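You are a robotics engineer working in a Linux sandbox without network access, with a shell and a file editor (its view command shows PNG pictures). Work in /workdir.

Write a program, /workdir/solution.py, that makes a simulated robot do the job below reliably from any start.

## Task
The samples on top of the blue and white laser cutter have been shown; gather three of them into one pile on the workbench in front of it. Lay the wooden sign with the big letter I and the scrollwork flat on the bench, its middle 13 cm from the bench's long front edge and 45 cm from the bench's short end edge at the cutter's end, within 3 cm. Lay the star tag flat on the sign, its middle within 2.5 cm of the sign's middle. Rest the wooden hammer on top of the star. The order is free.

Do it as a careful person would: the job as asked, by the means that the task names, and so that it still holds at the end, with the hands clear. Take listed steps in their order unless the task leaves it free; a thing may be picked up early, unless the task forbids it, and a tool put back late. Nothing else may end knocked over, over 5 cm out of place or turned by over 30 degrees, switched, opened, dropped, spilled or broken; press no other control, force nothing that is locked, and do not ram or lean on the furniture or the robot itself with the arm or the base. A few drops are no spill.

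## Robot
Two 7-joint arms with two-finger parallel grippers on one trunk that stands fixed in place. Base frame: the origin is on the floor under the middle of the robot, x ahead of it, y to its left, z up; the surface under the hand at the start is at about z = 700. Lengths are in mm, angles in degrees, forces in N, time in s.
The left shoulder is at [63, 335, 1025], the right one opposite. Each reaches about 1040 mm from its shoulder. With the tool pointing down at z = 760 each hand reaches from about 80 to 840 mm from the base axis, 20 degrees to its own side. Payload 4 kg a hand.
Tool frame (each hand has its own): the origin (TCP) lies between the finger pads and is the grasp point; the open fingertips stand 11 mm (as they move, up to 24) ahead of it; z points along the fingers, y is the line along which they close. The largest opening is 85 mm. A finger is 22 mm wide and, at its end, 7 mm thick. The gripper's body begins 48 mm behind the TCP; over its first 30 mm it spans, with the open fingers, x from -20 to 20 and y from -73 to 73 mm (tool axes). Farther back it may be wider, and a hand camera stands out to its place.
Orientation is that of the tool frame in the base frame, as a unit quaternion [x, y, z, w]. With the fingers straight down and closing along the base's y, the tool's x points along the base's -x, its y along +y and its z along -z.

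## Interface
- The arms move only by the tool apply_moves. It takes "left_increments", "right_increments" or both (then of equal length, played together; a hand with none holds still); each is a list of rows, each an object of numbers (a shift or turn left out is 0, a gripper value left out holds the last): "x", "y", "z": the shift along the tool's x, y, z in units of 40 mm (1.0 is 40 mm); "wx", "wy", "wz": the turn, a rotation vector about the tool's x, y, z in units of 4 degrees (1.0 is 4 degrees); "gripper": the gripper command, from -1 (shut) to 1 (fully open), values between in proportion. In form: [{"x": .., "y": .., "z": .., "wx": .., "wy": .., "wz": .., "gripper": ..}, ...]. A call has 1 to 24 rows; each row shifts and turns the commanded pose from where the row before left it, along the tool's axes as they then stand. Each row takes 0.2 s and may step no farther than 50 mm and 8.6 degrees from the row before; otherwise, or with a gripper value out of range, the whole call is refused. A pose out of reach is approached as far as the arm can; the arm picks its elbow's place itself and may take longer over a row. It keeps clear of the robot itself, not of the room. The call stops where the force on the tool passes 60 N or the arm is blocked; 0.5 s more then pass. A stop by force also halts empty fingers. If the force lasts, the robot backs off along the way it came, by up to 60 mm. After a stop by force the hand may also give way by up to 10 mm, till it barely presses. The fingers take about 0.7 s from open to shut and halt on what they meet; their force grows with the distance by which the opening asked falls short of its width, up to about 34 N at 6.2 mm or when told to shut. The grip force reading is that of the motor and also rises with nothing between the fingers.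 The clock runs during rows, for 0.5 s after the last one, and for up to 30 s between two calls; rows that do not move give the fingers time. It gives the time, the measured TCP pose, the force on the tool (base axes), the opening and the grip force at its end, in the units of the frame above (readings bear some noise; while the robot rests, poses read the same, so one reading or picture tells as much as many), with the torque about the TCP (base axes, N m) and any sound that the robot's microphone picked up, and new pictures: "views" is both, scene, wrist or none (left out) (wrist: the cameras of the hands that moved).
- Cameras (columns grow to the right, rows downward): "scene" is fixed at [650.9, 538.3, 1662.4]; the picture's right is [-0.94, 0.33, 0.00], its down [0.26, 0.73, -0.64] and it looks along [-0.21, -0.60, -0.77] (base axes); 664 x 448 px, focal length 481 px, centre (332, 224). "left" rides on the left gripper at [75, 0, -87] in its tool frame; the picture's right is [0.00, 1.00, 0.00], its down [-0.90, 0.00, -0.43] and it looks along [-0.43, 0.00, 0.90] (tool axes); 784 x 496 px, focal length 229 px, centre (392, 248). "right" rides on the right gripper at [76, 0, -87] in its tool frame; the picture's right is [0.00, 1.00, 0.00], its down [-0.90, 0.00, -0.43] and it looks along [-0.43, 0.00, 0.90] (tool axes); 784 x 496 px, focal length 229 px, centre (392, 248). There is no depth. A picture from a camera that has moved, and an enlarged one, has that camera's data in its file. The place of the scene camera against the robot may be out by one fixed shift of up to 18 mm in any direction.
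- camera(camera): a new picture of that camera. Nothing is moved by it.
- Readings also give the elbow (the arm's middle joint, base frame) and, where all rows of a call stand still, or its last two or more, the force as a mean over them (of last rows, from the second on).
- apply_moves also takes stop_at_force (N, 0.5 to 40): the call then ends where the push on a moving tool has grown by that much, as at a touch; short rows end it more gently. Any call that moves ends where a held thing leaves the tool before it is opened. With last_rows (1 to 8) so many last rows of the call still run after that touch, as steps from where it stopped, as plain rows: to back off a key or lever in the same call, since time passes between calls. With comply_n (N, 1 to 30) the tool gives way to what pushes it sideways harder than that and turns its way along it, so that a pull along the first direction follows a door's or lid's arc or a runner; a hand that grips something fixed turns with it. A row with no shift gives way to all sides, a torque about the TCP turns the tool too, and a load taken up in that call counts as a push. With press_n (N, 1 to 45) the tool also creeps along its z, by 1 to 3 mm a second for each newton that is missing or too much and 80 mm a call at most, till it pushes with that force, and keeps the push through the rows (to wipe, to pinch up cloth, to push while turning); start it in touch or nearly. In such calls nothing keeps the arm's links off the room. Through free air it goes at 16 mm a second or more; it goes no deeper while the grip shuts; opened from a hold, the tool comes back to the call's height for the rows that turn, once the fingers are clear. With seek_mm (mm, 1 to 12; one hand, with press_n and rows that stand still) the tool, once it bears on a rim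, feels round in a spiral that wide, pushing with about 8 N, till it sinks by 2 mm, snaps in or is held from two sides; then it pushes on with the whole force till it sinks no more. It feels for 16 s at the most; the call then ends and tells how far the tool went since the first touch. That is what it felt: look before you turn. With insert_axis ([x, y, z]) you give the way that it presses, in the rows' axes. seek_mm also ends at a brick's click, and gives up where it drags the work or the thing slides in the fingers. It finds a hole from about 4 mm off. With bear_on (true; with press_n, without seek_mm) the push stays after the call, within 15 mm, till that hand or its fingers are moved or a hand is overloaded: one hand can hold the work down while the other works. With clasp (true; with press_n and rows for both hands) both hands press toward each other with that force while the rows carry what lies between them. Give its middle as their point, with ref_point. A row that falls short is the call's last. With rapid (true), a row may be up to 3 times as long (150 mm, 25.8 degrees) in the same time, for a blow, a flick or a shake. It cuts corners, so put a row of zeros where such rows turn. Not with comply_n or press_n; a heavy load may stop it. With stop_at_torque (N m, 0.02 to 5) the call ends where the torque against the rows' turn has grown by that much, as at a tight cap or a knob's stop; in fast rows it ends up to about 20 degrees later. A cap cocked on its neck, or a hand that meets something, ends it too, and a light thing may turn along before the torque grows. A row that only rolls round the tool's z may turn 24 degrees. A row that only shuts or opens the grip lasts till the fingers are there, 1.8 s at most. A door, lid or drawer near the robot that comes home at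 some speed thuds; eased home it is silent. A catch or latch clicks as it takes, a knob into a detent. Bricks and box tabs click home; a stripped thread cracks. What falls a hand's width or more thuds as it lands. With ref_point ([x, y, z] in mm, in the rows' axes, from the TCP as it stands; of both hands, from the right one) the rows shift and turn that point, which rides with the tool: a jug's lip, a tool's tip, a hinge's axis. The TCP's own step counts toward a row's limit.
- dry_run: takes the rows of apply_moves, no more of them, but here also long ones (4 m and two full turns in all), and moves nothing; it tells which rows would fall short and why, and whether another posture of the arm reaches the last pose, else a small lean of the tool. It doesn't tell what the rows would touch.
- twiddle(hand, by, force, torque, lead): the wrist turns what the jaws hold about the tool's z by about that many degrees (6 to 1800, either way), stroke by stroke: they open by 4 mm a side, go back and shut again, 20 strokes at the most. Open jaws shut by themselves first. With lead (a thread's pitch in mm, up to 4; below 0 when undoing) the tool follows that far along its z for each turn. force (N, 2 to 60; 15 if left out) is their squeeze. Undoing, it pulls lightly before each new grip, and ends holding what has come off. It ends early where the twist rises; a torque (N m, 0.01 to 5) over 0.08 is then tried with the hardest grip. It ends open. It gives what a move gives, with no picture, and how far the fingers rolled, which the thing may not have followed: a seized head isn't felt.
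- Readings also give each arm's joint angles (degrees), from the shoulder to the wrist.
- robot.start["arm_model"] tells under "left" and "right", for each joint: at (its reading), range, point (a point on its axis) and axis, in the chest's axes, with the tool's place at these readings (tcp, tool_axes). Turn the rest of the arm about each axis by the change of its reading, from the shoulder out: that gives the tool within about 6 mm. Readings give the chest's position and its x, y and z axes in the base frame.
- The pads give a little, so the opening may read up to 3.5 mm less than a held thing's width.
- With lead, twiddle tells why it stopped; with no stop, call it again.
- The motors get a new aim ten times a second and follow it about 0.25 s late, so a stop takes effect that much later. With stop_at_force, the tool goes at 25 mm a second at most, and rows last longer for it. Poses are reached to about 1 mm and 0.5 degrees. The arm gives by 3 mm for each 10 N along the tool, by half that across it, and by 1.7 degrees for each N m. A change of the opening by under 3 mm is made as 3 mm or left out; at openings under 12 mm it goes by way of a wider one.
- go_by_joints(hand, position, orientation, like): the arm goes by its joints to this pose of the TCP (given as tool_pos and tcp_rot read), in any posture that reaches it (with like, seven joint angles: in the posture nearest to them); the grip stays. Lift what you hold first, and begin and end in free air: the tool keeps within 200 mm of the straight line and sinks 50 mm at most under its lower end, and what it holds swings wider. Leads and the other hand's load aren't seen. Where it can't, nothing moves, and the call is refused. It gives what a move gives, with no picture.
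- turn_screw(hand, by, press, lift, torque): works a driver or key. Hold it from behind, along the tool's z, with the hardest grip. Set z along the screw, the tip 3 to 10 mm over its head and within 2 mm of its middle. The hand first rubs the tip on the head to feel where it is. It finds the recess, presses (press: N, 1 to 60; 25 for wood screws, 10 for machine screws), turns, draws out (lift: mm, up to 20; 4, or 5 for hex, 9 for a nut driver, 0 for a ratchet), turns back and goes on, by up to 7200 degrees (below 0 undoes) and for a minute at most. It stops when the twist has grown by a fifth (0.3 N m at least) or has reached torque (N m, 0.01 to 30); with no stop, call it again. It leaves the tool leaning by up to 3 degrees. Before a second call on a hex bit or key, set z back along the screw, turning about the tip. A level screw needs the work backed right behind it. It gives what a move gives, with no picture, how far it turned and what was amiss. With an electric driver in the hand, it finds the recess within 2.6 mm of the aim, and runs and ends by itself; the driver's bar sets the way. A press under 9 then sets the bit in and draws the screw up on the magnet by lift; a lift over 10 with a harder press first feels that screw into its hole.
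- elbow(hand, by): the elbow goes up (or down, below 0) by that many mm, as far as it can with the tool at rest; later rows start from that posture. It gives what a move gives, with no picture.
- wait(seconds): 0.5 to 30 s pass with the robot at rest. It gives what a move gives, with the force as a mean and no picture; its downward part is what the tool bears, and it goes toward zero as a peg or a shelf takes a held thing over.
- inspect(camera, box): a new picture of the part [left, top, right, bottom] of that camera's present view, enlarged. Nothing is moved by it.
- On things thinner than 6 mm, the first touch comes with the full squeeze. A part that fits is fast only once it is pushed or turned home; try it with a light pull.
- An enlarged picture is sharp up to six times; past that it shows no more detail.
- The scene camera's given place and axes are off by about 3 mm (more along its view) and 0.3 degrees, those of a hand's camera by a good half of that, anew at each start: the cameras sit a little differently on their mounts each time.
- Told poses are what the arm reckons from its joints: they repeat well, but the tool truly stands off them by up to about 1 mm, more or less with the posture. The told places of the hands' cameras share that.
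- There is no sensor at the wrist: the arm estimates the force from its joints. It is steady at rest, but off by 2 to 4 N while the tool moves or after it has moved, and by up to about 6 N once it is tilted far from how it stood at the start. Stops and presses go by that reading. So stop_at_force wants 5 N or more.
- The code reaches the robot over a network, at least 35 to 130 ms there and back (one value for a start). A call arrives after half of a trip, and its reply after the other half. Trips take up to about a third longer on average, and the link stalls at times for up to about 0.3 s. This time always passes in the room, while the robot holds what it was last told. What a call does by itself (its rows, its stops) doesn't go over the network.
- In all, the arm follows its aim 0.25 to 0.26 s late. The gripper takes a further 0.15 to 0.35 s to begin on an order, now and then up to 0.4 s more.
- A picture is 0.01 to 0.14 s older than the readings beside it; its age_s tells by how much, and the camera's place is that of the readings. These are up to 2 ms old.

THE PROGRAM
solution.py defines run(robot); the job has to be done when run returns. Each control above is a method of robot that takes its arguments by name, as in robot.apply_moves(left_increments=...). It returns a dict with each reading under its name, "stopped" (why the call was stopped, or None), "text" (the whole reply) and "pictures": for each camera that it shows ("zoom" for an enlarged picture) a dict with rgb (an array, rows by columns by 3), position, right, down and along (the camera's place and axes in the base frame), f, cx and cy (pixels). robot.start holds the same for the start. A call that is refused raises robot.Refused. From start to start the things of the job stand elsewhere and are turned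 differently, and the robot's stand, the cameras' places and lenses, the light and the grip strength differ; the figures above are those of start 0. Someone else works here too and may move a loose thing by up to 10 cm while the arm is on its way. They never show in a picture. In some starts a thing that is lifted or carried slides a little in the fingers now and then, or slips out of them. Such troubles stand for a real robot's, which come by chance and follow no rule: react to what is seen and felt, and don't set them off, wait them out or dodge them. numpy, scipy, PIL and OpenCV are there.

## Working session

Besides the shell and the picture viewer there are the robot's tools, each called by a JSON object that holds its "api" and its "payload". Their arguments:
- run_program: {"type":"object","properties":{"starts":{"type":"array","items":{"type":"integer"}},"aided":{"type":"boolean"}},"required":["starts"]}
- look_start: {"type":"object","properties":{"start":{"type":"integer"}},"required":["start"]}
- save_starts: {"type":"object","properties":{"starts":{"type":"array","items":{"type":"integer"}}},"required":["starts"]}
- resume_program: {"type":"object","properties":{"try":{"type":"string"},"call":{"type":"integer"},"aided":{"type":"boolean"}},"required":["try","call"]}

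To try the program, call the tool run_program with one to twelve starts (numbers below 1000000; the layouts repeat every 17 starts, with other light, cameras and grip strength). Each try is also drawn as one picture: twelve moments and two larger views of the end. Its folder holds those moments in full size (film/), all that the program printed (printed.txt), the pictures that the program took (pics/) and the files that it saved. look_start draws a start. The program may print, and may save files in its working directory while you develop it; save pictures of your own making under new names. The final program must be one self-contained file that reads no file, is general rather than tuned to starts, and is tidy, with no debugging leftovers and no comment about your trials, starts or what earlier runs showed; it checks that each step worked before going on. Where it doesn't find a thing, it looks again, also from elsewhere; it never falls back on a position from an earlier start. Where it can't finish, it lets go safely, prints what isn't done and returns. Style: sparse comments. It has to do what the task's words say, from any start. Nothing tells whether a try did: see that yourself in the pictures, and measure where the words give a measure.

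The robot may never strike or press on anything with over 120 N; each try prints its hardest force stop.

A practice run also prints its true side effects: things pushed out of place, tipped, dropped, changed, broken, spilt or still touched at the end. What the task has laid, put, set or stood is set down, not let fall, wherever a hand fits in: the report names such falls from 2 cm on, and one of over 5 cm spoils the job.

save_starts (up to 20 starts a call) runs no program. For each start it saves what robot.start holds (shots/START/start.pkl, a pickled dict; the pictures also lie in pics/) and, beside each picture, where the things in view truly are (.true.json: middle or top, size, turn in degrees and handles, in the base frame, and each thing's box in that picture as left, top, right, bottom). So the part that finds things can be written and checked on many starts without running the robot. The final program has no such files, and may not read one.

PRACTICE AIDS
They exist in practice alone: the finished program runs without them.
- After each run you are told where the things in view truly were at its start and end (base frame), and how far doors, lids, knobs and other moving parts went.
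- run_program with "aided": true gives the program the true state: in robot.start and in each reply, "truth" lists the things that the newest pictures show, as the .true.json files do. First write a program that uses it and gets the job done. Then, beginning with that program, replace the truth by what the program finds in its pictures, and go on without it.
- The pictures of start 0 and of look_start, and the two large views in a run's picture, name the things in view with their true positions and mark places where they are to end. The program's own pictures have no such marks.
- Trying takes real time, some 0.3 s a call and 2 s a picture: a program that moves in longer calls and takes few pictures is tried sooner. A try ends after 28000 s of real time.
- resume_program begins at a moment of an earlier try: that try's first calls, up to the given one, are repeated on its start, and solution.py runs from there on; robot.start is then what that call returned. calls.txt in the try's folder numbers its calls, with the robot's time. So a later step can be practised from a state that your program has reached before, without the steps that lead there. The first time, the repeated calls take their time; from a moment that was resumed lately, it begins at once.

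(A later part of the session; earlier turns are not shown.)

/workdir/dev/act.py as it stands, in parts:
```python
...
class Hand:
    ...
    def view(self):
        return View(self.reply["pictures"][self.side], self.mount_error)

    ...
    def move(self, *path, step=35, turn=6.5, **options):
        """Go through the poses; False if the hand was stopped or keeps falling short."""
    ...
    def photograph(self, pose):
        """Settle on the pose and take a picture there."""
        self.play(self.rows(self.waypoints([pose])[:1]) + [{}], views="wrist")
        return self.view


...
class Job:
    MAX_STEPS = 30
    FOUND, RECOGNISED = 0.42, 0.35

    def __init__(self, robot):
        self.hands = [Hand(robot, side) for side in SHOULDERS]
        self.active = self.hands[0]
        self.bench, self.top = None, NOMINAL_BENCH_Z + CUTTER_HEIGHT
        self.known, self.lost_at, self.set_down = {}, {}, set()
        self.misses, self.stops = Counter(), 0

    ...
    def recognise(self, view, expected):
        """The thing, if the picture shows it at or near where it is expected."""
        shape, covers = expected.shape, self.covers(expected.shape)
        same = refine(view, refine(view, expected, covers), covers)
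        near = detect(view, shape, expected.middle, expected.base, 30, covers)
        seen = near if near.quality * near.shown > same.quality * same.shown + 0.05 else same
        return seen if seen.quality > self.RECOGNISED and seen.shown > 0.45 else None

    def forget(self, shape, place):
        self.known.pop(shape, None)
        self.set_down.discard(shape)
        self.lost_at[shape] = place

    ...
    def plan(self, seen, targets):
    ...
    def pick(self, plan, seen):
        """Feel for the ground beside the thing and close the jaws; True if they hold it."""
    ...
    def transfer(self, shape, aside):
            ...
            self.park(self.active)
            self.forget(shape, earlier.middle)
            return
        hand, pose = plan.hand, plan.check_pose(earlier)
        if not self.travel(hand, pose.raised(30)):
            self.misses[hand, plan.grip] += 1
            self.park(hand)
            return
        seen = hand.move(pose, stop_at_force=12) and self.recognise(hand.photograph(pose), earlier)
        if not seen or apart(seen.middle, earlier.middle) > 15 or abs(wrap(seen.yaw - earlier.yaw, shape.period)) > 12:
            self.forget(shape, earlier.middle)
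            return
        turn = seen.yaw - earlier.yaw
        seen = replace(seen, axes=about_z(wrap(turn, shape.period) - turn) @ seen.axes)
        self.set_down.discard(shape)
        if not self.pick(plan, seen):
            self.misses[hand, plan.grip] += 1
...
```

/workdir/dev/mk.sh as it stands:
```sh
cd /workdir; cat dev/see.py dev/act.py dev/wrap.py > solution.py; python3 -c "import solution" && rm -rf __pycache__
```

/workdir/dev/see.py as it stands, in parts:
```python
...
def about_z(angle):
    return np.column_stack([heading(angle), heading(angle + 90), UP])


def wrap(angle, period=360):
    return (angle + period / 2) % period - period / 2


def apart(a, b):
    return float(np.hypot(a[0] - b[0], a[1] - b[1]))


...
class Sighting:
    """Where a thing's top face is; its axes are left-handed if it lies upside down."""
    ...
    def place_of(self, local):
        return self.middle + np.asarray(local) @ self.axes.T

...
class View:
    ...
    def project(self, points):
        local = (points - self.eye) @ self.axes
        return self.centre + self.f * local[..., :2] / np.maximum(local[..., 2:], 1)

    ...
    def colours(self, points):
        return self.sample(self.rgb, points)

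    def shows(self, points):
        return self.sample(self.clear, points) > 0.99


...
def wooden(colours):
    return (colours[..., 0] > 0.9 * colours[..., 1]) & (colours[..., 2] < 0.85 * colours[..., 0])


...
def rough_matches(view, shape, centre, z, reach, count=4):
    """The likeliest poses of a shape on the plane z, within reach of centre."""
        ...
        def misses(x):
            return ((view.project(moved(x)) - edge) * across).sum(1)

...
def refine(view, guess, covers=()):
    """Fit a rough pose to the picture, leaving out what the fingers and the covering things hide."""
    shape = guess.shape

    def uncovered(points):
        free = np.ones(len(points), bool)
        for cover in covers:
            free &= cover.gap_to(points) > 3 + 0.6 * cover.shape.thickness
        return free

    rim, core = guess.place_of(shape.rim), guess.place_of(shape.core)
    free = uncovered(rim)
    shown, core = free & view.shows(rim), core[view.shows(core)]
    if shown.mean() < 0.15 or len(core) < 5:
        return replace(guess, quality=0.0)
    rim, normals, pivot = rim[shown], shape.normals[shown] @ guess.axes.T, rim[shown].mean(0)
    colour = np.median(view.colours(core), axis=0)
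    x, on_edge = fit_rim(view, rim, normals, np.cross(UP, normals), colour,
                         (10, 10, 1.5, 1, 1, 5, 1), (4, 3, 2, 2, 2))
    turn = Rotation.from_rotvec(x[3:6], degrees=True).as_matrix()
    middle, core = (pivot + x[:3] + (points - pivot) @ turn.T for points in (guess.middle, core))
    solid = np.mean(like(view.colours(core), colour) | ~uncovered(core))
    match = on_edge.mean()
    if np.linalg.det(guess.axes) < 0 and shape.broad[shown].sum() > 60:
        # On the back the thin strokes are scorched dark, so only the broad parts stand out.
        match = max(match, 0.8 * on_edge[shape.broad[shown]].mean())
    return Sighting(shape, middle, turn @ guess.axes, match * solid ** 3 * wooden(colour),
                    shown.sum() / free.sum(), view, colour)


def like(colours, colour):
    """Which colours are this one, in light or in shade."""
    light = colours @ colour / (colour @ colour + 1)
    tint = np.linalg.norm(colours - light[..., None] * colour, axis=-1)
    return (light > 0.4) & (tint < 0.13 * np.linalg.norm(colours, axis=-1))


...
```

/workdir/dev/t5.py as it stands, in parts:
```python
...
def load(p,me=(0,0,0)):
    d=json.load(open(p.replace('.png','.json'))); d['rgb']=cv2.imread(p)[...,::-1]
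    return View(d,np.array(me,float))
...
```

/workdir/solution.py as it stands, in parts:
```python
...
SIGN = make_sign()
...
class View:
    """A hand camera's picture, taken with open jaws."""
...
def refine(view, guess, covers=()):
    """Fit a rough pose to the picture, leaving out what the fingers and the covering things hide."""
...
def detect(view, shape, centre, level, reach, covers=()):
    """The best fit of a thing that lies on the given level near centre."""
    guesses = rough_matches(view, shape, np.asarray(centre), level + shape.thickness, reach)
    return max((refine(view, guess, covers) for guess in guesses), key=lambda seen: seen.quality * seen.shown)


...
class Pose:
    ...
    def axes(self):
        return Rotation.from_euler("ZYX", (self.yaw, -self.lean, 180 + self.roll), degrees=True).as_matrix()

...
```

View /tmp/m65.png

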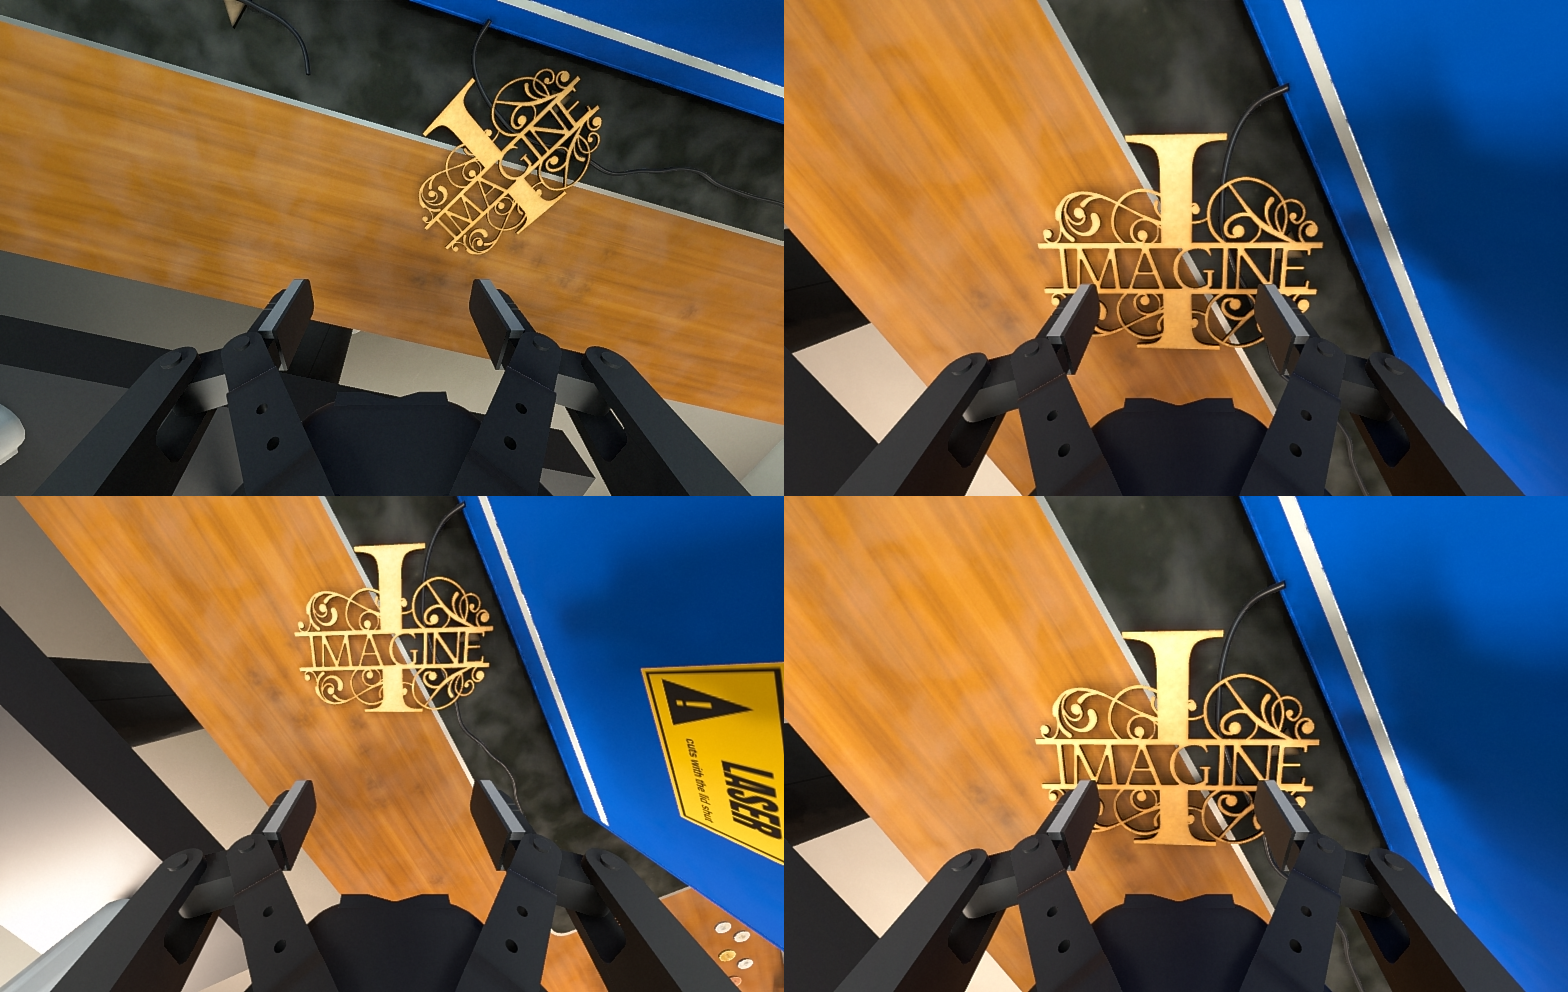

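```bash
cd /workdir; cat > dev/t11.py <<'E'
import sys, json, numpy as np
sys.path.insert(0,'/workdir'); sys.dont_write_bytecode=True
from PIL import Image
from solution import *
np.set_printoptions(suppress=True, precision=1)
def pic(p):
    d=json.load(open(p+'.json')); d['rgb']=np.array(Image.open(p+'.png').convert('RGB')); return d
R='runs/023_start65/pics/'
s=pic(R+'000_right')
def d(s): return 'None' if not s else '%s yaw %.1f f%d q %.2f/%.2f n %s'%(s.middle, s.yaw, np.sign(np.linalg.det(s.axes)), s.quality, s.shown, np.degrees(s.axes[:2,2]))
for a,b in (('037_left','046_right'),('049_right','054_right'),('058_right','063_right')):
  for z in (700,702,704):
    v=View(pic(R+a)); w=View(pic(R+b))
    e=detect(v,SIGN,(500,-190,0),z,100)
    same=refine(w,refine(w,e)); near=detect(w,SIGN,e.middle,e.base,30)
    print(a,z,d(e)); print('   same',d(same)); print('   near',d(near))
E
python3 dev/t11.py
```

```text
037_left 700 [ 519.8 -192.3  704.5] yaw 60.9 f1 q 0.68/1.00 n [-0.9  0.6]
   same [ 518.9 -194.3  704.7] yaw 61.2 f1 q 0.29/0.78 n [-1.6  0.4]
   near [ 519.1 -194.4  704.7] yaw 61.0 f1 q 0.26/0.79 n [-0.7  0.1]
037_left 702 [ 519.5 -191.7  705.8] yaw 60.9 f1 q 0.75/1.00 n [-0.9  0.4]
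   same [ 518.9 -194.3  704.8] yaw 61.2 f1 q 0.29/0.78 n [-1.6  0.3]
   near [ 519.1 -194.3  705.2] yaw 61.0 f1 q 0.24/0.79 n [-0.6  0. ]
037_left 704 [ 519.3 -191.2  707.1] yaw 60.9 f1 q 0.78/1.00 n [-0.8  0.2]
   same [ 519.  -194.3  705. ] yaw 61.1 f1 q 0.29/0.79 n [-1.5  0.1]
   near [ 519.1 -194.2  705.9] yaw 61.0 f1 q 0.28/0.78 n [-0.5 -0.1]
049_right 700 [ 519.  -194.9  704.4] yaw 61.3 f1 q 0.71/1.00 n [-0.4 -0.1]
   same [ 518.6 -194.7  704.7] yaw 61.2 f1 q 0.17/0.79 n [-1.4  0.2]
   near [ 518.8 -194.7  704.7] yaw 61.1 f1 q 0.15/0.79 n [-0.7  0.2]
049_right 702 [ 518.8 -195.   705.6] yaw 61.3 f1 q 0.78/1.00 n [-0.4  0. ]
   same [ 518.6 -194.7  704.9] yaw 61.2 f1 q 0.17/0.79 n [-1.4  0.2]
   near [ 518.8 -194.7  705.2] yaw 61.1 f1 q 0.15/0.79 n [-0.7  0.1]
049_right 704 [ 518.7 -195.1  706.7] yaw 61.3 f1 q 0.78/1.00 n [-0.3  0.1]
   same [ 518.6 -194.7  705.1] yaw 61.2 f1 q 0.17/0.78 n [-1.3  0.1]
   near [ 518.8 -194.6  705.7] yaw 61.0 f1 q 0.15/0.79 n [-0.6 -0. ]
058_right 700 [ 518.7 -194.9  704.5] yaw 61.3 f1 q 0.71/1.00 n [-0.4 -0.1]
   same [ 518.9 -194.6  704.6] yaw 61.2 f1 q 0.16/0.78 n [-1.4  0.1]
   near [ 506.7 -217.   704.6] yaw -119.0 f-1 q 0.16/0.79 n [-0.6  0.1]
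058_right 702 [ 518.6 -194.9  705.7] yaw 61.3 f1 q 0.78/1.00 n [-0.4 -0. ]
   same [ 518.9 -194.6  704.8] yaw 61.2 f1 q 0.16/0.78 n [-1.4  0.1]
   near [ 519.  -194.5  705.1] yaw 61.1 f1 q 0.15/0.78 n [-0.6  0. ]
058_right 704 [ 518.4 -195.   706.7] yaw 61.3 f1 q 0.78/1.00 n [-0.3  0.1]
   same [ 518.9 -194.5  705. ] yaw 61.2 f1 q 0.16/0.78 n [-1.3  0.1]
   near [ 519.  -194.4  705.6] yaw 61.1 f1 q 0.15/0.78 n [-0.6 -0.1]
```

```bash
cd /workdir; cat >> dev/t11.py <<'E'
print()
for a,b in (('037_left','046_right'),('049_right','054_right')):
    v=View(pic(R+a)); w=View(pic(R+b))
    e=detect(v,SIGN,(500,-190,0),702,100)
    s=refine(w,refine(w,e))
    core=s.place_of(SIGN.core); core=core[w.shows(core)]
    c=w.colours(core); print(s.colour, like(c,s.colour).mean(), s.quality/like(c,s.colour).mean()**3)
    print(c[::6].round(), like(c,s.colour)[::6])
    im=pic(R+b)['rgb'].copy(); im=cv2.resize(im,None,fx=3,fy=3,interpolation=cv2.INTER_CUBIC)
    for p in w.project(s.place_of(SIGN.rim)): cv2.circle(im,tuple(((p+.5)*3).astype(int)),1,(0,255,255),-1)
    Image.fromarray(im[350:1100,700:1700]).save('/tmp/fit_%s.png'%b)
E
python3 dev/t11.py | tail -45
```

```text
 [249. 178.  90.]
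 [255. 244. 159.]
 [255. 255. 188.]
 [253. 182.  91.]
 [255. 246. 162.]
 [254. 254. 190.]
 [255. 194. 103.]
 [255. 242. 158.]
 [248. 176.  89.]
 [255. 194. 103.]
 [255. 255. 172.]
 [246. 174.  86.]
 [255. 231. 140.]
 [255. 253. 171.]
 [245. 172.  82.]
 [255. 236. 145.]
 [255. 254. 177.]
 [252. 179.  88.]
 [254. 238. 148.]
 [254. 255. 185.]
 [247. 175.  86.]
 [255. 242. 156.]
 [255. 255. 188.]
 [250. 179.  89.]
 [254. 249. 164.]
 [255. 255. 202.]
 [252. 182.  92.]
 [255. 251. 167.]
 [255. 254. 200.]
 [251. 182.  94.]
 [255. 255. 180.]
 [255. 255. 188.]
 [255. 190.  99.]
 [255. 254. 174.]
 [249. 176.  85.]
 [255. 232. 140.]
 [253. 249. 166.]
 [253. 180.  86.]
 [255. 226. 134.]
 [254. 254. 175.]
 [252. 178.  84.]
 [242. 169.  79.]] [False False False  True  True False  True  True False  True False False
  True False  True  True False  True  True False  True  True False  True
  True False  True  True False  True  True False  True  True False  True
 False  True  True False  True  True False False]
```

View /tmp/fit_054_right.png

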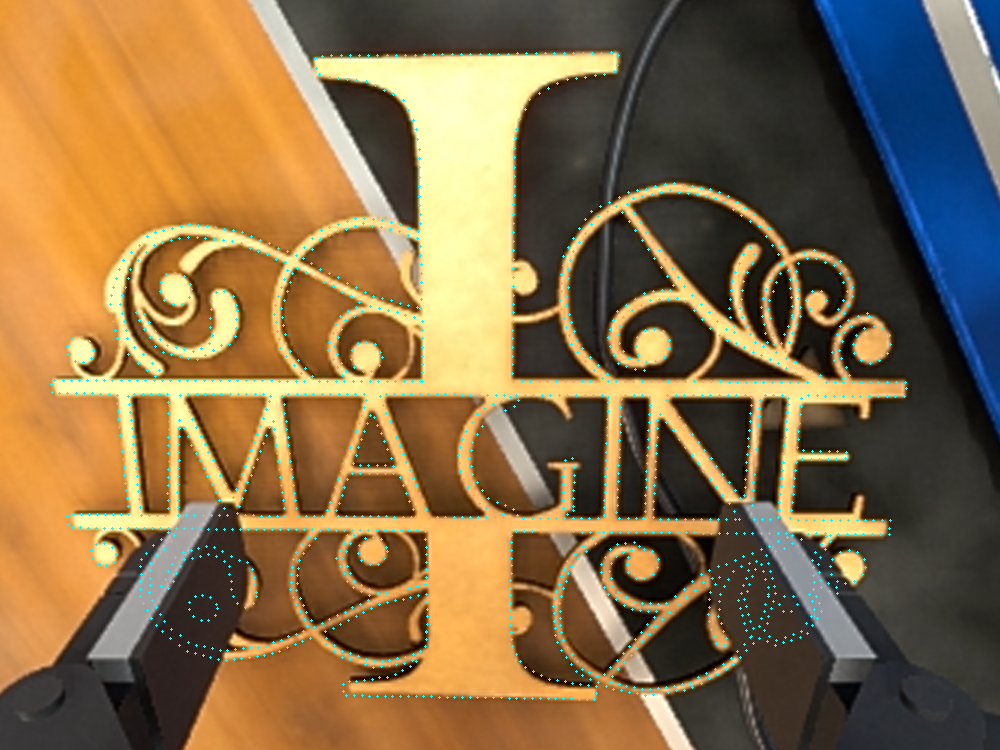

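```bash
cd /workdir; head -50 dev/t8.py dev/t9.py dev/t10.py | cut -c1-200; ls runs | wc -l; ls runs/*/log.json | wc -l
```

```text
==> dev/t8.py <==
import sys; sys.path.insert(0,'dev')
from t4 import *
for p in ('018_start12/pics/103','018_start12/pics/106','018_start12/pics/109','018_start6/pics/080','018_start6/pics/084'):
    v=load(f'runs/{p}_left.png')
    for g in rough_matches(v,HAMMER,np.array([730,v.eye[1],0]),968,(220,350)):
        s=refine(v,g); print(p,g.middle.round(),round(g.yaw),round(np.linalg.det(g.axes)),round(g.quality,2),'->',s.middle.round(1),round(s.quality,2),round(s.shown,2),s.colour)

==> dev/t9.py <==
# old vs new detection on the first cutter pictures of many runs
import sys,json,glob,numpy as np,cv2,importlib
sys.path.insert(0,'dev')
from multiprocessing import Pool
import see, see_v2
cv2.setNumThreads(1)
def one(p):
    d=json.load(open(p.replace('.png','.json'))); d['rgb']=cv2.imread(p)[...,::-1]
    out=[]
    for m in (see_v2,see):
        v=m.View(d); r=[]
        for sh in m.PILE:
            s=m.detect(v,sh,np.array([760,v.eye[1],0]),952,(220,350))
            r.append((s.quality>0.42 and s.shown>0.7,round(float(s.quality),2),round(float(s.shown),2),s.middle.round().astype(int)[:2].tolist()))
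        out.append(r)
    return p,out
if __name__=='__main__':
    ps=[]
    for d in sorted(glob.glob('runs/01[3478]_*')): ps+=sorted(glob.glob(d+'/pics/*t.png'))[2:4]
    n=0
    for p,(a,b) in Pool(2).imap(one,ps):
        n+=sum(x[0] for x in b)
        for k in range(3):
            if a[k][0]!=b[k][0] or (a[k][0] and np.abs(np.subtract(a[k][3],b[k][3])).max()>2): print(p,k,a[k],b[k])
    print(len(ps),n)

==> dev/t10.py <==
# offline: best plan per layout, without dry runs
import sys,time; sys.path.insert(0,'dev')
from t6 import *
prog.footing_cost=lambda *a:0
def best(j,options):
    o=sorted([x for x in options if np.isfinite(x[0])],key=lambda x:x[0]); return o[0] if o else None
Job.choose=best
L=[(360,100,700,221,29),(410,100,775,279,-15),(310,50,640,188,11),(310,150,626,317,105),(360,100,740,255,-103),(360,150,706,308,-46),(410,100,726,198,164),(360,150,789,339,20),(310,150,656,321,-130),(
for gx,gy,hx,hy,ha in L:
    j=mkjob(gx,gy); j.misses=Counter(); out=[]; t=time.time()
    for sh,p,yaw in ((SIGN,(gx+359,gy-51),0),(STAR,(gx+285,gy-321),-5),(HAMMER,(hx,hy),ha)):
        s=Sighting(sh,np.array([*p,952+sh.thickness]),about_z(yaw)); j.known[sh]=s
        c,h,_,pl=j.plan(s,j.targets(sh,False)); j.known[sh]=pl.target
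        out.append('%s c%.1f t%d l%d r%d y%.0f by%.0f'%(h.side[0],c,pl.grip.turn,pl.lean,pl.roll,pl.place_pose.yaw,pl.beside[1]))
    print(gx,gy,' | '.join(out),'%.1fs'%(time.time()-t))
104
63
```

```bash
cd /workdir; cp dev/see.py dev/see_v3.py; cp dev/act.py dev/act_v3.py; python3 - <<'E'
s=open('dev/see.py').read()
old="""    solid = np.mean(like(view.colours(core), colour) | ~uncovered(core))
"""
new="""    face = view.colours(core)
    plain = like(face, colour)
    if np.mean(wooden(face) & (face[:, 0] > 250)) > 0.1:
        # Overexposure changes the tint, so any light wood will do.
        plain |= wooden(face) & (face[:, 0] > 100)
    solid = np.mean(plain | ~uncovered(core))
"""
assert old in s
open('dev/see.py','w').write(s.replace(old,new))
E
cat > dev/t12.py <<'E'
# old vs new detection on pictures with overexposed wood
import sys,json,glob,numpy as np,cv2
sys.path.insert(0,'dev'); sys.dont_write_bytecode=True
from multiprocessing import Pool
import see, see_v3
cv2.setNumThreads(1)
def one(p):
    d=json.load(open(p.replace('.png','.json'))); d['rgb']=cv2.imread(p)[...,::-1]
    f=d['rgb'].astype(np.float32)
    n=(see.wooden(f)&(f[...,0]>250)).sum()
    if n<300: return p,n,None
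    v=see.View(d); v0=see_v3.View(d); out=[]
    for sh,sh0 in zip(see.PILE,see_v3.PILE):
        for level,x in ((952,740),(702,400)):
            if v.eye[2]<level+80: continue
            gs=see.rough_matches(v,sh,np.array([x,v.eye[1],0]),level+sh.thickness,(220,350))
            a=max((see_v3.refine(v0,see_v3.Sighting(sh0,g.middle,g.axes)) for g in gs),key=lambda s:s.quality*s.shown)
            b=max((see.refine(v,g) for g in gs),key=lambda s:s.quality*s.shown)
            out.append((sh.name,level,*[(round(float(s.quality),2),round(float(s.shown),2),s.middle.round().astype(int)[:2].tolist()) for s in (a,b)]))
    return p,n,out
if __name__=='__main__':
    ps=[]
    for d in sorted(glob.glob('runs/01[3-9]_*')+glob.glob('runs/02*')):
        q=sorted(glob.glob(d+'/pics/*t.png'))[2:]
        ps+=q[:8] if '023_start65' in d else q
    k=0
    for p,n,out in Pool(2).imap(one,ps):
        if out is None: continue
        k+=1
        for name,level,a,b in out:
            if b[0]>0.3 and b[0]-a[0]>0.04: print(p,n,name,level,a,b,flush=True)
    print(len(ps),k)
E
timeout 570 python3 dev/t12.py > /tmp/t12.txt; cat /tmp/t12.txt | cut -c1-170 | tail -70
```

```text
runs/014_start25/pics/120_left.png 11963 hammer 702 (0.67, 1.0, [402, 69]) (0.72, 1.0, [402, 69])
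runs/014_start25/pics/146_left.png 12451 hammer 702 (0.58, 1.0, [351, 100]) (0.64, 1.0, [351, 100])
runs/014_start28/pics/069_right.png 8804 sign 702 (0.57, 1.0, [313, 144]) (0.81, 1.0, [313, 144])
runs/014_start30/pics/007_left.png 18165 hammer 952 (0.77, 1.0, [677, 305]) (0.82, 1.0, [677, 305])
runs/014_start30/pics/100_left.png 17132 hammer 702 (0.6, 1.0, [346, 147]) (0.68, 1.0, [346, 147])
runs/018_start1/pics/103_left.png 14253 hammer 702 (0.69, 0.92, [412, 97]) (0.77, 0.92, [412, 97])
runs/021_start44/pics/106_left.png 8052 hammer 702 (0.66, 0.86, [372, 158]) (0.72, 0.86, [372, 158])
```

```bash
cd /workdir; sed -i "s#glob.glob('runs/01\[3-9\]_\*')+glob.glob('runs/02\*')#glob.glob(sys.argv[1])#" dev/t12.py; timeout 570 python3 dev/t12.py 'runs/02[23]_*' | cut -c1-170; grep -n "lost_at" dev/act.py
```

```text
runs/023_start64/pics/016_left.png 35314 hammer 952 (0.79, 0.91, [674, 303]) (0.84, 0.91, [674, 303])
runs/023_start65/pics/046_right.png 8230 sign 702 (0.25, 0.79, [519, -194]) (0.69, 0.79, [519, -194])
runs/023_start65/pics/049_right.png 10331 hammer 702 (0.13, 0.97, [534, -262]) (0.34, 1.0, [507, -246])
runs/023_start65/pics/054_right.png 12950 sign 702 (0.15, 0.79, [519, -195]) (0.7, 0.79, [519, -195])
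runs/023_start65/pics/058_right.png 11058 hammer 702 (0.12, 1.0, [507, -244]) (0.34, 1.0, [507, -244])
runs/023_start70/pics/150_left.png 8088 hammer 702 (0.72, 0.93, [323, 50]) (0.77, 0.93, [323, 50])
150 71
262:        self.known, self.lost_at, self.set_down = {}, {}, set()
421:        self.lost_at[shape] = place
428:        if shape in self.lost_at:
429:            last = self.ground_under(self.lost_at.pop(shape))
653:                if part in self.lost_at or (part is shape and part not in self.known):
```

```bash
cd /workdir; python3 - <<'E'
s=open('dev/see.py').read()
old=s[s.index("    face = view.colours(core)\n"):s.index("    match = on_edge.mean()\n")]
new="""    face = view.colours(core)
    # Overexposure changes the tint, so then any light wood counts for the most part.
    glare = np.mean(wooden(face) & (face[:, 0] > 250)) > 0.1
    solid = np.where(like(face, colour) | ~uncovered(core), 1, 0.7 * (glare & wooden(face) & (face[:, 0] > 100))).mean()
"""
open('dev/see.py','w').write(s.replace(old,new))

s=open('dev/act.py').read()
old=s[s.index("        seen = hand.move(pose, stop_at_force=12) and self.recognise("):s.index("        self.set_down.discard(shape)\n        if not self.pick(")]
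new="""        seen = hand.move(pose, stop_at_force=12) and self.confirm(hand.photograph(pose), earlier)
        if not seen:
            self.misses[hand, plan.grip] += 0.5
            self.forget(shape, earlier.middle)
            return
"""
s=s.replace(old,new)
old="    def forget(self, shape, place):\n"
new='''    def confirm(self, view, earlier):
        """The thing as a close picture shows it, or None if it does not lie as it was seen earlier."""
        shape, seen = earlier.shape, self.recognise(view, earlier)
        if seen and apart(seen.middle, earlier.middle) < 15:
            turn = seen.yaw - earlier.yaw
            if abs(wrap(turn, shape.period)) < 12:
                return replace(seen, axes=about_z(wrap(turn, shape.period) - turn) @ seen.axes)
        # If it was clearly found there again after the last doubt, the close picture is at fault.
        again = shape in self.doubted and apart(self.doubted.pop(shape), earlier.middle) < 8
        if again and earlier.quality > self.SURE:
            return earlier
        self.doubted[shape] = earlier.middle
        return None

'''+old
s=s.replace(old,new)
s=s.replace("FOUND, RECOGNISED = 0.42, 0.35","SURE, FOUND, RECOGNISED = 0.6, 0.42, 0.35")
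s=s.replace("self.known, self.lost_at, self.set_down = {}, {}, set()","self.known, self.lost_at, self.doubted, self.set_down = {}, {}, {}, set()")
open('dev/act.py','w').write(s)
E
diff dev/act_v3.py dev/act.py; diff dev/see_v3.py dev/see.py; sh dev/mk.sh; awk 'length>120' dev/see.py dev/act.py; timeout 500 python3 dev/t12.py 'runs/023_start65' | cut -c1-170
```

```text
256c256
<     FOUND, RECOGNISED = 0.42, 0.35
---
>     SURE, FOUND, RECOGNISED = 0.6, 0.42, 0.35
262c262
<         self.known, self.lost_at, self.set_down = {}, {}, set()
---
>         self.known, self.lost_at, self.doubted, self.set_down = {}, {}, {}, set()
417a418,431
>     def confirm(self, view, earlier):
>         """The thing as a close picture shows it, or None if it does not lie as it was seen earlier."""
>         shape, seen = earlier.shape, self.recognise(view, earlier)
>         if seen and apart(seen.middle, earlier.middle) < 15:
>             turn = seen.yaw - earlier.yaw
>             if abs(wrap(turn, shape.period)) < 12:
>                 return replace(seen, axes=about_z(wrap(turn, shape.period) - turn) @ seen.axes)
>         # If it was clearly found there again after the last doubt, the close picture is at fault.
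>         again = shape in self.doubted and apart(self.doubted.pop(shape), earlier.middle) < 8
>         if again and earlier.quality > self.SURE:
>             return earlier
>         self.doubted[shape] = earlier.middle
>         return None
> 
611,612c625,627
<         seen = hand.move(pose, stop_at_force=12) and self.recognise(hand.photograph(pose), earlier)
<         if not seen or apart(seen.middle, earlier.middle) > 15 or abs(wrap(seen.yaw - earlier.yaw, shape.period)) > 12:
---
>         seen = hand.move(pose, stop_at_force=12) and self.confirm(hand.photograph(pose), earlier)
>         if not seen:
>             self.misses[hand, plan.grip] += 0.5
615,616d629
<         turn = seen.yaw - earlier.yaw
<         seen = replace(seen, axes=about_z(wrap(turn, shape.period) - turn) @ seen.axes)
298c298,301
<     solid = np.mean(like(view.colours(core), colour) | ~uncovered(core))
---
>     face = view.colours(core)
>     # Overexposure changes the tint, so then any light wood counts for the most part.
>     glare = np.mean(wooden(face) & (face[:, 0] > 250)) > 0.1
>     solid = np.where(like(face, colour) | ~uncovered(core), 1, 0.7 * (glare & wooden(face) & (face[:, 0] > 100))).mean()
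runs/023_start65/pics/046_right.png 8230 sign 702 (0.25, 0.79, [519, -194]) (0.53, 0.79, [519, -194])
runs/023_start65/pics/054_right.png 12950 sign 702 (0.15, 0.79, [519, -195]) (0.48, 0.79, [519, -195])
8 6
```

{"api": "run_program", "payload": {"starts": [65], "aided": true}}

```text
start 65: the program ran to its end; ended at 355 s after 241 calls; force stops 0; side effects: monogram was dropped, not set down; star was dropped, not set down; picture: runs/024_start65/film.png
truly, at the start (base frame, mm): monogram sign middle [769.0, -1.0, 951.0], turned -90.0 degrees; bench front top [410.0, -670.0, 700.0], turned -90.0 degrees; star tag middle [701.0, -274.0, 951.0], turned -90.0 degrees; wooden hammer middle [740.0, 185.0, 959.0], turned -159.0 degrees; laser power switch middle [690.0, -373.0, 952.0], turned to 11.0 degrees (shut -11.0, open 11.0); beam ready key middle [726.0, -339.0, 954.0], slid to -0.0 (shut 0.0, open 3.0); pumpkin tag middle [790.0, -175.0, 951.0], turned -90.0 degrees; spider cutout middle [798.0, -159.0, 957.0], turned -36.0 degrees; spider cutout middle [797.0, -163.0, 954.0], turned -38.0 degrees; test pulse key middle [727.0, -387.0, 954.0], slid to -0.0 (shut 0.0, open 3.0); laser lid middle [772.0, 53.0, 945.0], turned to -0.0 degrees (shut 0.0, open 100.0); tube current knob middle [764.0, -389.0, 959.0], turned to 81.0 degrees (shut 0.0, open 270.0)
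truly, at the end (base frame, mm): monogram sign middle [410.0, 41.0, 701.0], turned -53.0 degrees; bench front top [410.0, -670.0, 700.0], turned -90.0 degrees; star tag middle [413.0, 48.0, 704.0], turned 0.0 degrees; wooden hammer middle [406.0, 61.0, 715.0], turned -95.0 degrees; laser power switch middle [690.0, -373.0, 952.0], turned to 11.0 degrees (shut -11.0, open 11.0); test pulse key middle [727.0, -387.0, 954.0], slid to -0.0 (shut 0.0, open 3.0); tube current knob middle [764.0, -389.0, 959.0], turned to 81.0 degrees (shut 0.0, open 270.0); beam ready key middle [726.0, -339.0, 954.0], slid to -0.0 (shut 0.0, open 3.0); console lead middle [569.0, -436.0, 703.0]; design dial middle [600.0, -810.0, 749.0], turned to 50.0 degrees (shut 0.0, open 100.0); heart tag middle [837.0, -292.0, 960.0], turned -90.0 degrees; heart tag middle [839.0, -286.0, 957.0], turned -87.0 degrees; heart tag middle [840.0, -286.0, 951.0], turned -87.0 degrees
truly, parts that move: laser power switch turns from -11 (shut) to 11 (open) degrees: 11 at the start, 11 to 11 on the way, 11 at the end; beam ready key slides from 0 (shut) to 3 (open) mm: -0 at the start, -0 to -0 on the way, -0 at the end; test pulse key slides from 0 (shut) to 3 (open) mm: -0 at the start, -0 to -0 on the way, -0 at the end; laser lid turns from 0 (shut) to 100 (open) degrees: -0 at the start, -0 to -0 on the way, -0 at the end; tube current knob turns from 0 (shut) to 270 (open) degrees: 81 at the start, 81 to 81 on the way, 81 at the end; design dial turns from 0 (shut) to 100 (open) degrees: 50 at the start, 50 to 50 on the way, 50 at the end
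The pile is complete.
```

```bash
cd /workdir; grep -v "options\|  dry\|look \|swing" runs/024_start65/events.txt | cut -c1-190
```

```text
  8  21.2 measure_room top 952.0 goal [410.7  44.4 702. ] front 346 bare 233 mounts [array([ 0.1,  1.7, -0.8]), array([-0.5, -1.8, -2.9])]
  8  21.2 search hammer: hammer [741.6 178.6 968.3] yaw -159.3 f1 q 0.77/1.00 T [740.0, 185.0, 959.0] -159.0 0
  8  21.2 search hammer: hammer [742.9 177.7 967.9] yaw -159.5 f1 q 0.75/1.00 T [740.0, 185.0, 959.0] -159.0 0
  8  21.2 search star: None
  8  21.2 search star: star [ 694.3 -268.8  954.7] yaw 66.5 f1 q 0.80/1.00 T [701.0, -274.0, 951.0] -90.0 0
  8  21.2 search sign: sign [769.4   0.8 954.9] yaw 0.0 f1 q 0.87/1.00 T [769.0, -1.0, 951.0] -90.0 0
  8  21.2 search sign: sign [769.   -0.7 955.2] yaw 0.1 f1 q 0.84/1.00 T [769.0, -1.0, 951.0] -90.0 0
  9  21.2 plan sign left turn 0 lean 40 roll 0 pickyaw 0 placeyaw 48 target [410.7  44.4 705. ] by -155
 12  31.9 recognise sign [769.4  -0.8 954.1] yaw 0.1 f1 q 0.63/0.69 T [769.0, -1.0, 951.0] -90.0 0 d [-0.  -1.7 -0.7]
 19  41.7 pick True p [811.   -0.5 975.1] w 27.6 g 33.3 F [ 2.3 -0.5  6.3] off [ 0.1 -0.6 -0.4]
 21  44.6   STOP stopped in row 6 (left hand): the held thing left the tool; the commanded pose is now the measured one
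 21  44.6 carry False p [ 810.6    6.6 1025.8] w 19.9 g 0.0 F [ 0.3 -0.9  0.9]
 27  52.0 search sign: sign [774.9   3.7 954.8] yaw 2.7 f1 q 0.79/1.00 T [775.0, 3.0, 951.0] -87.0 0
 28  52.0 plan sign left turn 0 lean 40 roll 0 pickyaw 3 placeyaw 48 target [410.7  44.4 705. ] by -155
 31  57.8 recognise sign [775.2   3.4 953.9] yaw 2.8 f1 q 0.66/0.69 T [775.0, 3.0, 951.0] -87.0 0 d [ 0.2 -0.3 -0.8]
 38  67.5 pick True p [816.1   5.8 974.9] w 28.1 g 33.1 F [1.5 1.5 4.5] off [-0.5 -0.4 -0.5]
 41  73.9   STOP stopped in row 16 (left hand): the held thing left the tool; the commanded pose is now the measured one
 41  73.9 carry False p [494.7 -80.  938.9] w 19.7 g 0.2 F [0.9 0.7 1. ]
 47  81.4 search sign: sign [ 465.7 -170.8  705.7] yaw 75.6 f1 q 0.79/0.99 T [466.0, -172.0, 704.0] -14.0 1
 48  81.4 plan sign left turn 0 lean 15 roll 0 pickyaw 76 placeyaw -12 target [410.7  44.4 705. ] by 0
 51  88.3 recognise sign [ 465.8 -170.6  705.1] yaw 75.9 f1 q 0.77/0.80 T [466.0, -172.0, 704.0] -14.0 1 d [ 0.1  0.2 -0.7]
 58  98.4 pick True p [ 477.2 -122.2  725.5] w 28.1 g 32.7 F [-1.2 -0.6  6.7] off [-0.2 -1.  -1.6]
 61 103.8 carry True p [459.9  34.2 739.5] w 27.1 g 31.0 F [-0.3  0.9 -1.4]
 64 107.7 put_down True p [460.7  34.8 726.7] w 27.1 g 30.3 F [ 1.5 -1.5  0.9] off [ 0.2  0.2 -0.2]
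 70 114.9 recognise sign [408.   42.8 704.5] yaw -9.9 f1 q 0.82/1.00 T [408.0, 42.0, 701.0] -100.0 0 d [-2.7 -1.6 -0.5]
 73 121.5 plan star right turn 288 lean 30 roll 0 pickyaw -6 placeyaw 96 target [408.   42.8 708. ] by -186
 76 126.8 recognise star [ 695.8 -270.9  954.2] yaw 66.3 f1 q 0.57/0.97 T [701.0, -274.0, 951.0] -90.0 0 d [ 1.5 -2.1 -0.5]
 83 135.3 pick True p [ 679.8 -269.   966.7] w 80.9 g 32.5 F [0.7 1.5 4.9] off [0.8 0.2 0.4]
 86 140.2   STOP stopped in row 10 (right hand): the held thing left the tool; the commanded pose is now the measured one
 86 140.2 carry False p [ 579.  -210.3 1015.8] w 74.9 g 0.1 F [-1.1 -1.2  0.6]
 92 146.9 search star: star [ 557.2 -225.3  705.1] yaw 40.7 f1 q 0.95/1.00 T [561.0, -223.0, 706.0] -43.0 2
 93 146.9 plan star right turn 0 lean 30 roll 0 pickyaw 41 placeyaw 84 target [408.   42.8 708. ] by 0
 96 152.0 recognise star [ 556.6 -225.7  705.5] yaw 40.7 f1 q 0.89/0.97 T [561.0, -223.0, 706.0] -43.0 2 d [-0.6 -0.4  0.4]
103 160.6 pick True p [ 543.4 -237.7  716.7] w 82.1 g 32.9 F [-2.2  0.7  8.8] off [-0.3 -0.9 -0.7]
106 165.7 carry True p [405.8  26.5 732.6] w 82.1 g 32.1 F [-0.5  1.3  0.3]
109 170.0 put_down True p [406.3  26.1 719.8] w 82.1 g 32.2 F [-1.7 -0.8  1.3] off [ 0.1  0.2 -0.3]
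115 176.1 recognise star [408.8  43.9 707.6] yaw 84.0 f1 q 0.87/1.00 T [411.0, 49.0, 704.0] 0.0 2 d [ 0.8  1.1 -0.4]
115 176.1 recognise None sign
118 180.6 recognise None sign
121 185.0 recognise None sign
124 187.3 search sign: sign [332.  100.  705.1] yaw 34.9 f1 q 0.81/1.00 T [331.0, 100.0, 701.0] -55.0 0
125 187.3 plan star right turn 288 lean 30 roll 0 pickyaw 12 placeyaw 60 target [410.9 274.4 705. ] by 0
128 194.4 recognise star [409.1  43.2 707. ] yaw 84.1 f1 q 0.86/0.96 T [411.0, 49.0, 704.0] 0.0 2 d [ 0.3 -0.7 -0.6]
135 202.9 pick True p [393.2  42.  718. ] w 81.6 g 33.3 F [-2.6  0.8  5.7] off [ 0.7  2.4 -1.3]
138 206.4   STOP stopped in row 6 (right hand): the held thing left the tool; the commanded pose is now the measured one
138 206.4 carry False p [398.  151.6 734.4] w 73.9 g 0.0 F [-1.1 -0.7  0.1]
144 212.3 search star: star [409.9  97.9 704.9] yaw 20.4 f1 q 0.78/1.00 T [410.0, 104.0, 704.0] 8.0 1
145 212.3 plan star right turn 72 lean 30 roll 0 pickyaw 92 placeyaw 84 target [410.9 274.4 705. ] by 0
148 218.4 recognise star [409.1  97.8 705. ] yaw 20.4 f1 q 0.77/0.96 T [410.0, 104.0, 704.0] 8.0 1 d [-0.8 -0.1  0.1]
155 226.6 pick True p [409.9  81.  719. ] w 81.1 g 32.5 F [-3.  -0.4  6.7] off [0.1 0.1 2.2]
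158 230.9 carry True p [408.1 257.9 735.7] w 79.9 g 28.2 F [-1.5  0.4  0.5]
161 235.2 put_down True p [409.8 257.2 718. ] w 79.9 g 28.2 F [-1.2 -0.7 -0.3] off [ 0.7 -0.3  0.9]
167 241.5 recognise star [412.5 270.  704.5] yaw 11.8 f1 q 0.88/1.00 T [414.0, 276.0, 701.0] -1.0 0 d [ 1.6 -4.4 -0.5]
168 241.5 plan sign right turn 0 lean 15 roll 0 pickyaw 35 placeyaw 36 target [410.7  44.4 705. ] by 0
171 246.9 recognise sign [332.  100.8 704.2] yaw 35.1 f1 q 0.77/0.78 T [331.0, 100.0, 701.0] -55.0 0 d [-0.1  0.9 -0.9]
178 257.2 pick True p [373.9 130.9 725.7] w 27.1 g 32.6 F [0.7 1.4 3.8] off [ 0.9  0.2 -0.5]
181 260.7 carry True p [451.6  74.5 741.2] w 27.1 g 32.5 F [-0.5  0.9  0.7]
184 264.8 put_down True p [451.4  75.  726.6] w 26.9 g 32.9 F [0.  0.5 0.4] off [ 0.2  0.1 -0.3]
190 271.9 recognise sign [410.9  41.7 705. ] yaw 37.3 f1 q 0.81/1.00 T [410.0, 41.0, 701.0] -53.0 0 d [ 0.3 -2.7 -0. ]
191 271.9 plan star right turn 72 lean 30 roll 0 pickyaw 84 placeyaw 84 target [410.9  41.7 708. ] by 0
194 278.1 recognise star [412.2 269.8 704. ] yaw 11.8 f1 q 0.88/0.96 T [414.0, 276.0, 701.0] -1.0 0 d [-0.3 -0.2 -0.5]
201 287.0 pick True p [410.9 253.9 716.7] w 81.1 g 32.8 F [-0.5  0.1  6.8] off [0.5 1.  1. ]
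204 291.5 carry True p [409.   24.8 735.1] w 81.1 g 32.8 F [-0.3 -0.6 -0.3]
207 295.8 put_down True p [408.7  25.5 720.6] w 81.1 g 32.5 F [ 0.5 -0.3 -0.5] off [-0.5  0.6  0.5]
213 302.0 recognise star [411.6  42.3 707.6] yaw 12.5 f1 q 0.72/1.00 T [413.0, 48.0, 704.0] 0.0 0 d [ 0.7  0.6 -0.4]
213 302.0 recognise sign [411.   41.7 704.7] yaw 37.2 f1 q 0.80/1.00 T [410.0, 41.0, 701.0] -53.0 0 d [ 0.1  0.  -0.3]
216 309.0 plan hammer left turn 180 lean 20 roll 0 pickyaw 21 placeyaw 84 target [413.1  57.3 724. ] by 207
219 316.6 recognise hammer [741.4 178.4 968. ] yaw -159.6 f1 q 0.74/1.00 T [740.0, 185.0, 959.0] -159.0 0 d [-0.3 -0.3 -0.3]
226 326.0 pick True p [709.3 167.  978.7] w 23.3 g 33.3 F [ 1.2 -1.6  0.8] off [-0.8  0.2  3. ]
230 335.4 carry True p [410.9  24.4 756.6] w 23.3 g 34.3 F [ 0.7 -0.9  1.3]
233 340.1 put_down True p [410.   23.9 739.3] w 23.3 g 33.5 F [ 1.4 -0.9 -0.5] off [ 0.1 -0.2  0.6]
239 348.1 recognise hammer [412.1  60.8 723.6] yaw -95.8 f1 q 0.73/1.00 T [406.0, 61.0, 715.0] -95.0 0 d [-0.9  3.6 -0.4]
239 348.1 recognise star [410.   42.1 707.2] yaw 12.6 f1 q 0.82/1.00 T [413.0, 48.0, 704.0] 0.0 0 d [-1.6 -0.2 -0.4]
239 348.1 recognise sign [409.6  42.  704.2] yaw 37.2 f1 q 0.80/1.00 T [410.0, 41.0, 701.0] -53.0 0 d [-1.4  0.3 -0.4]
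```

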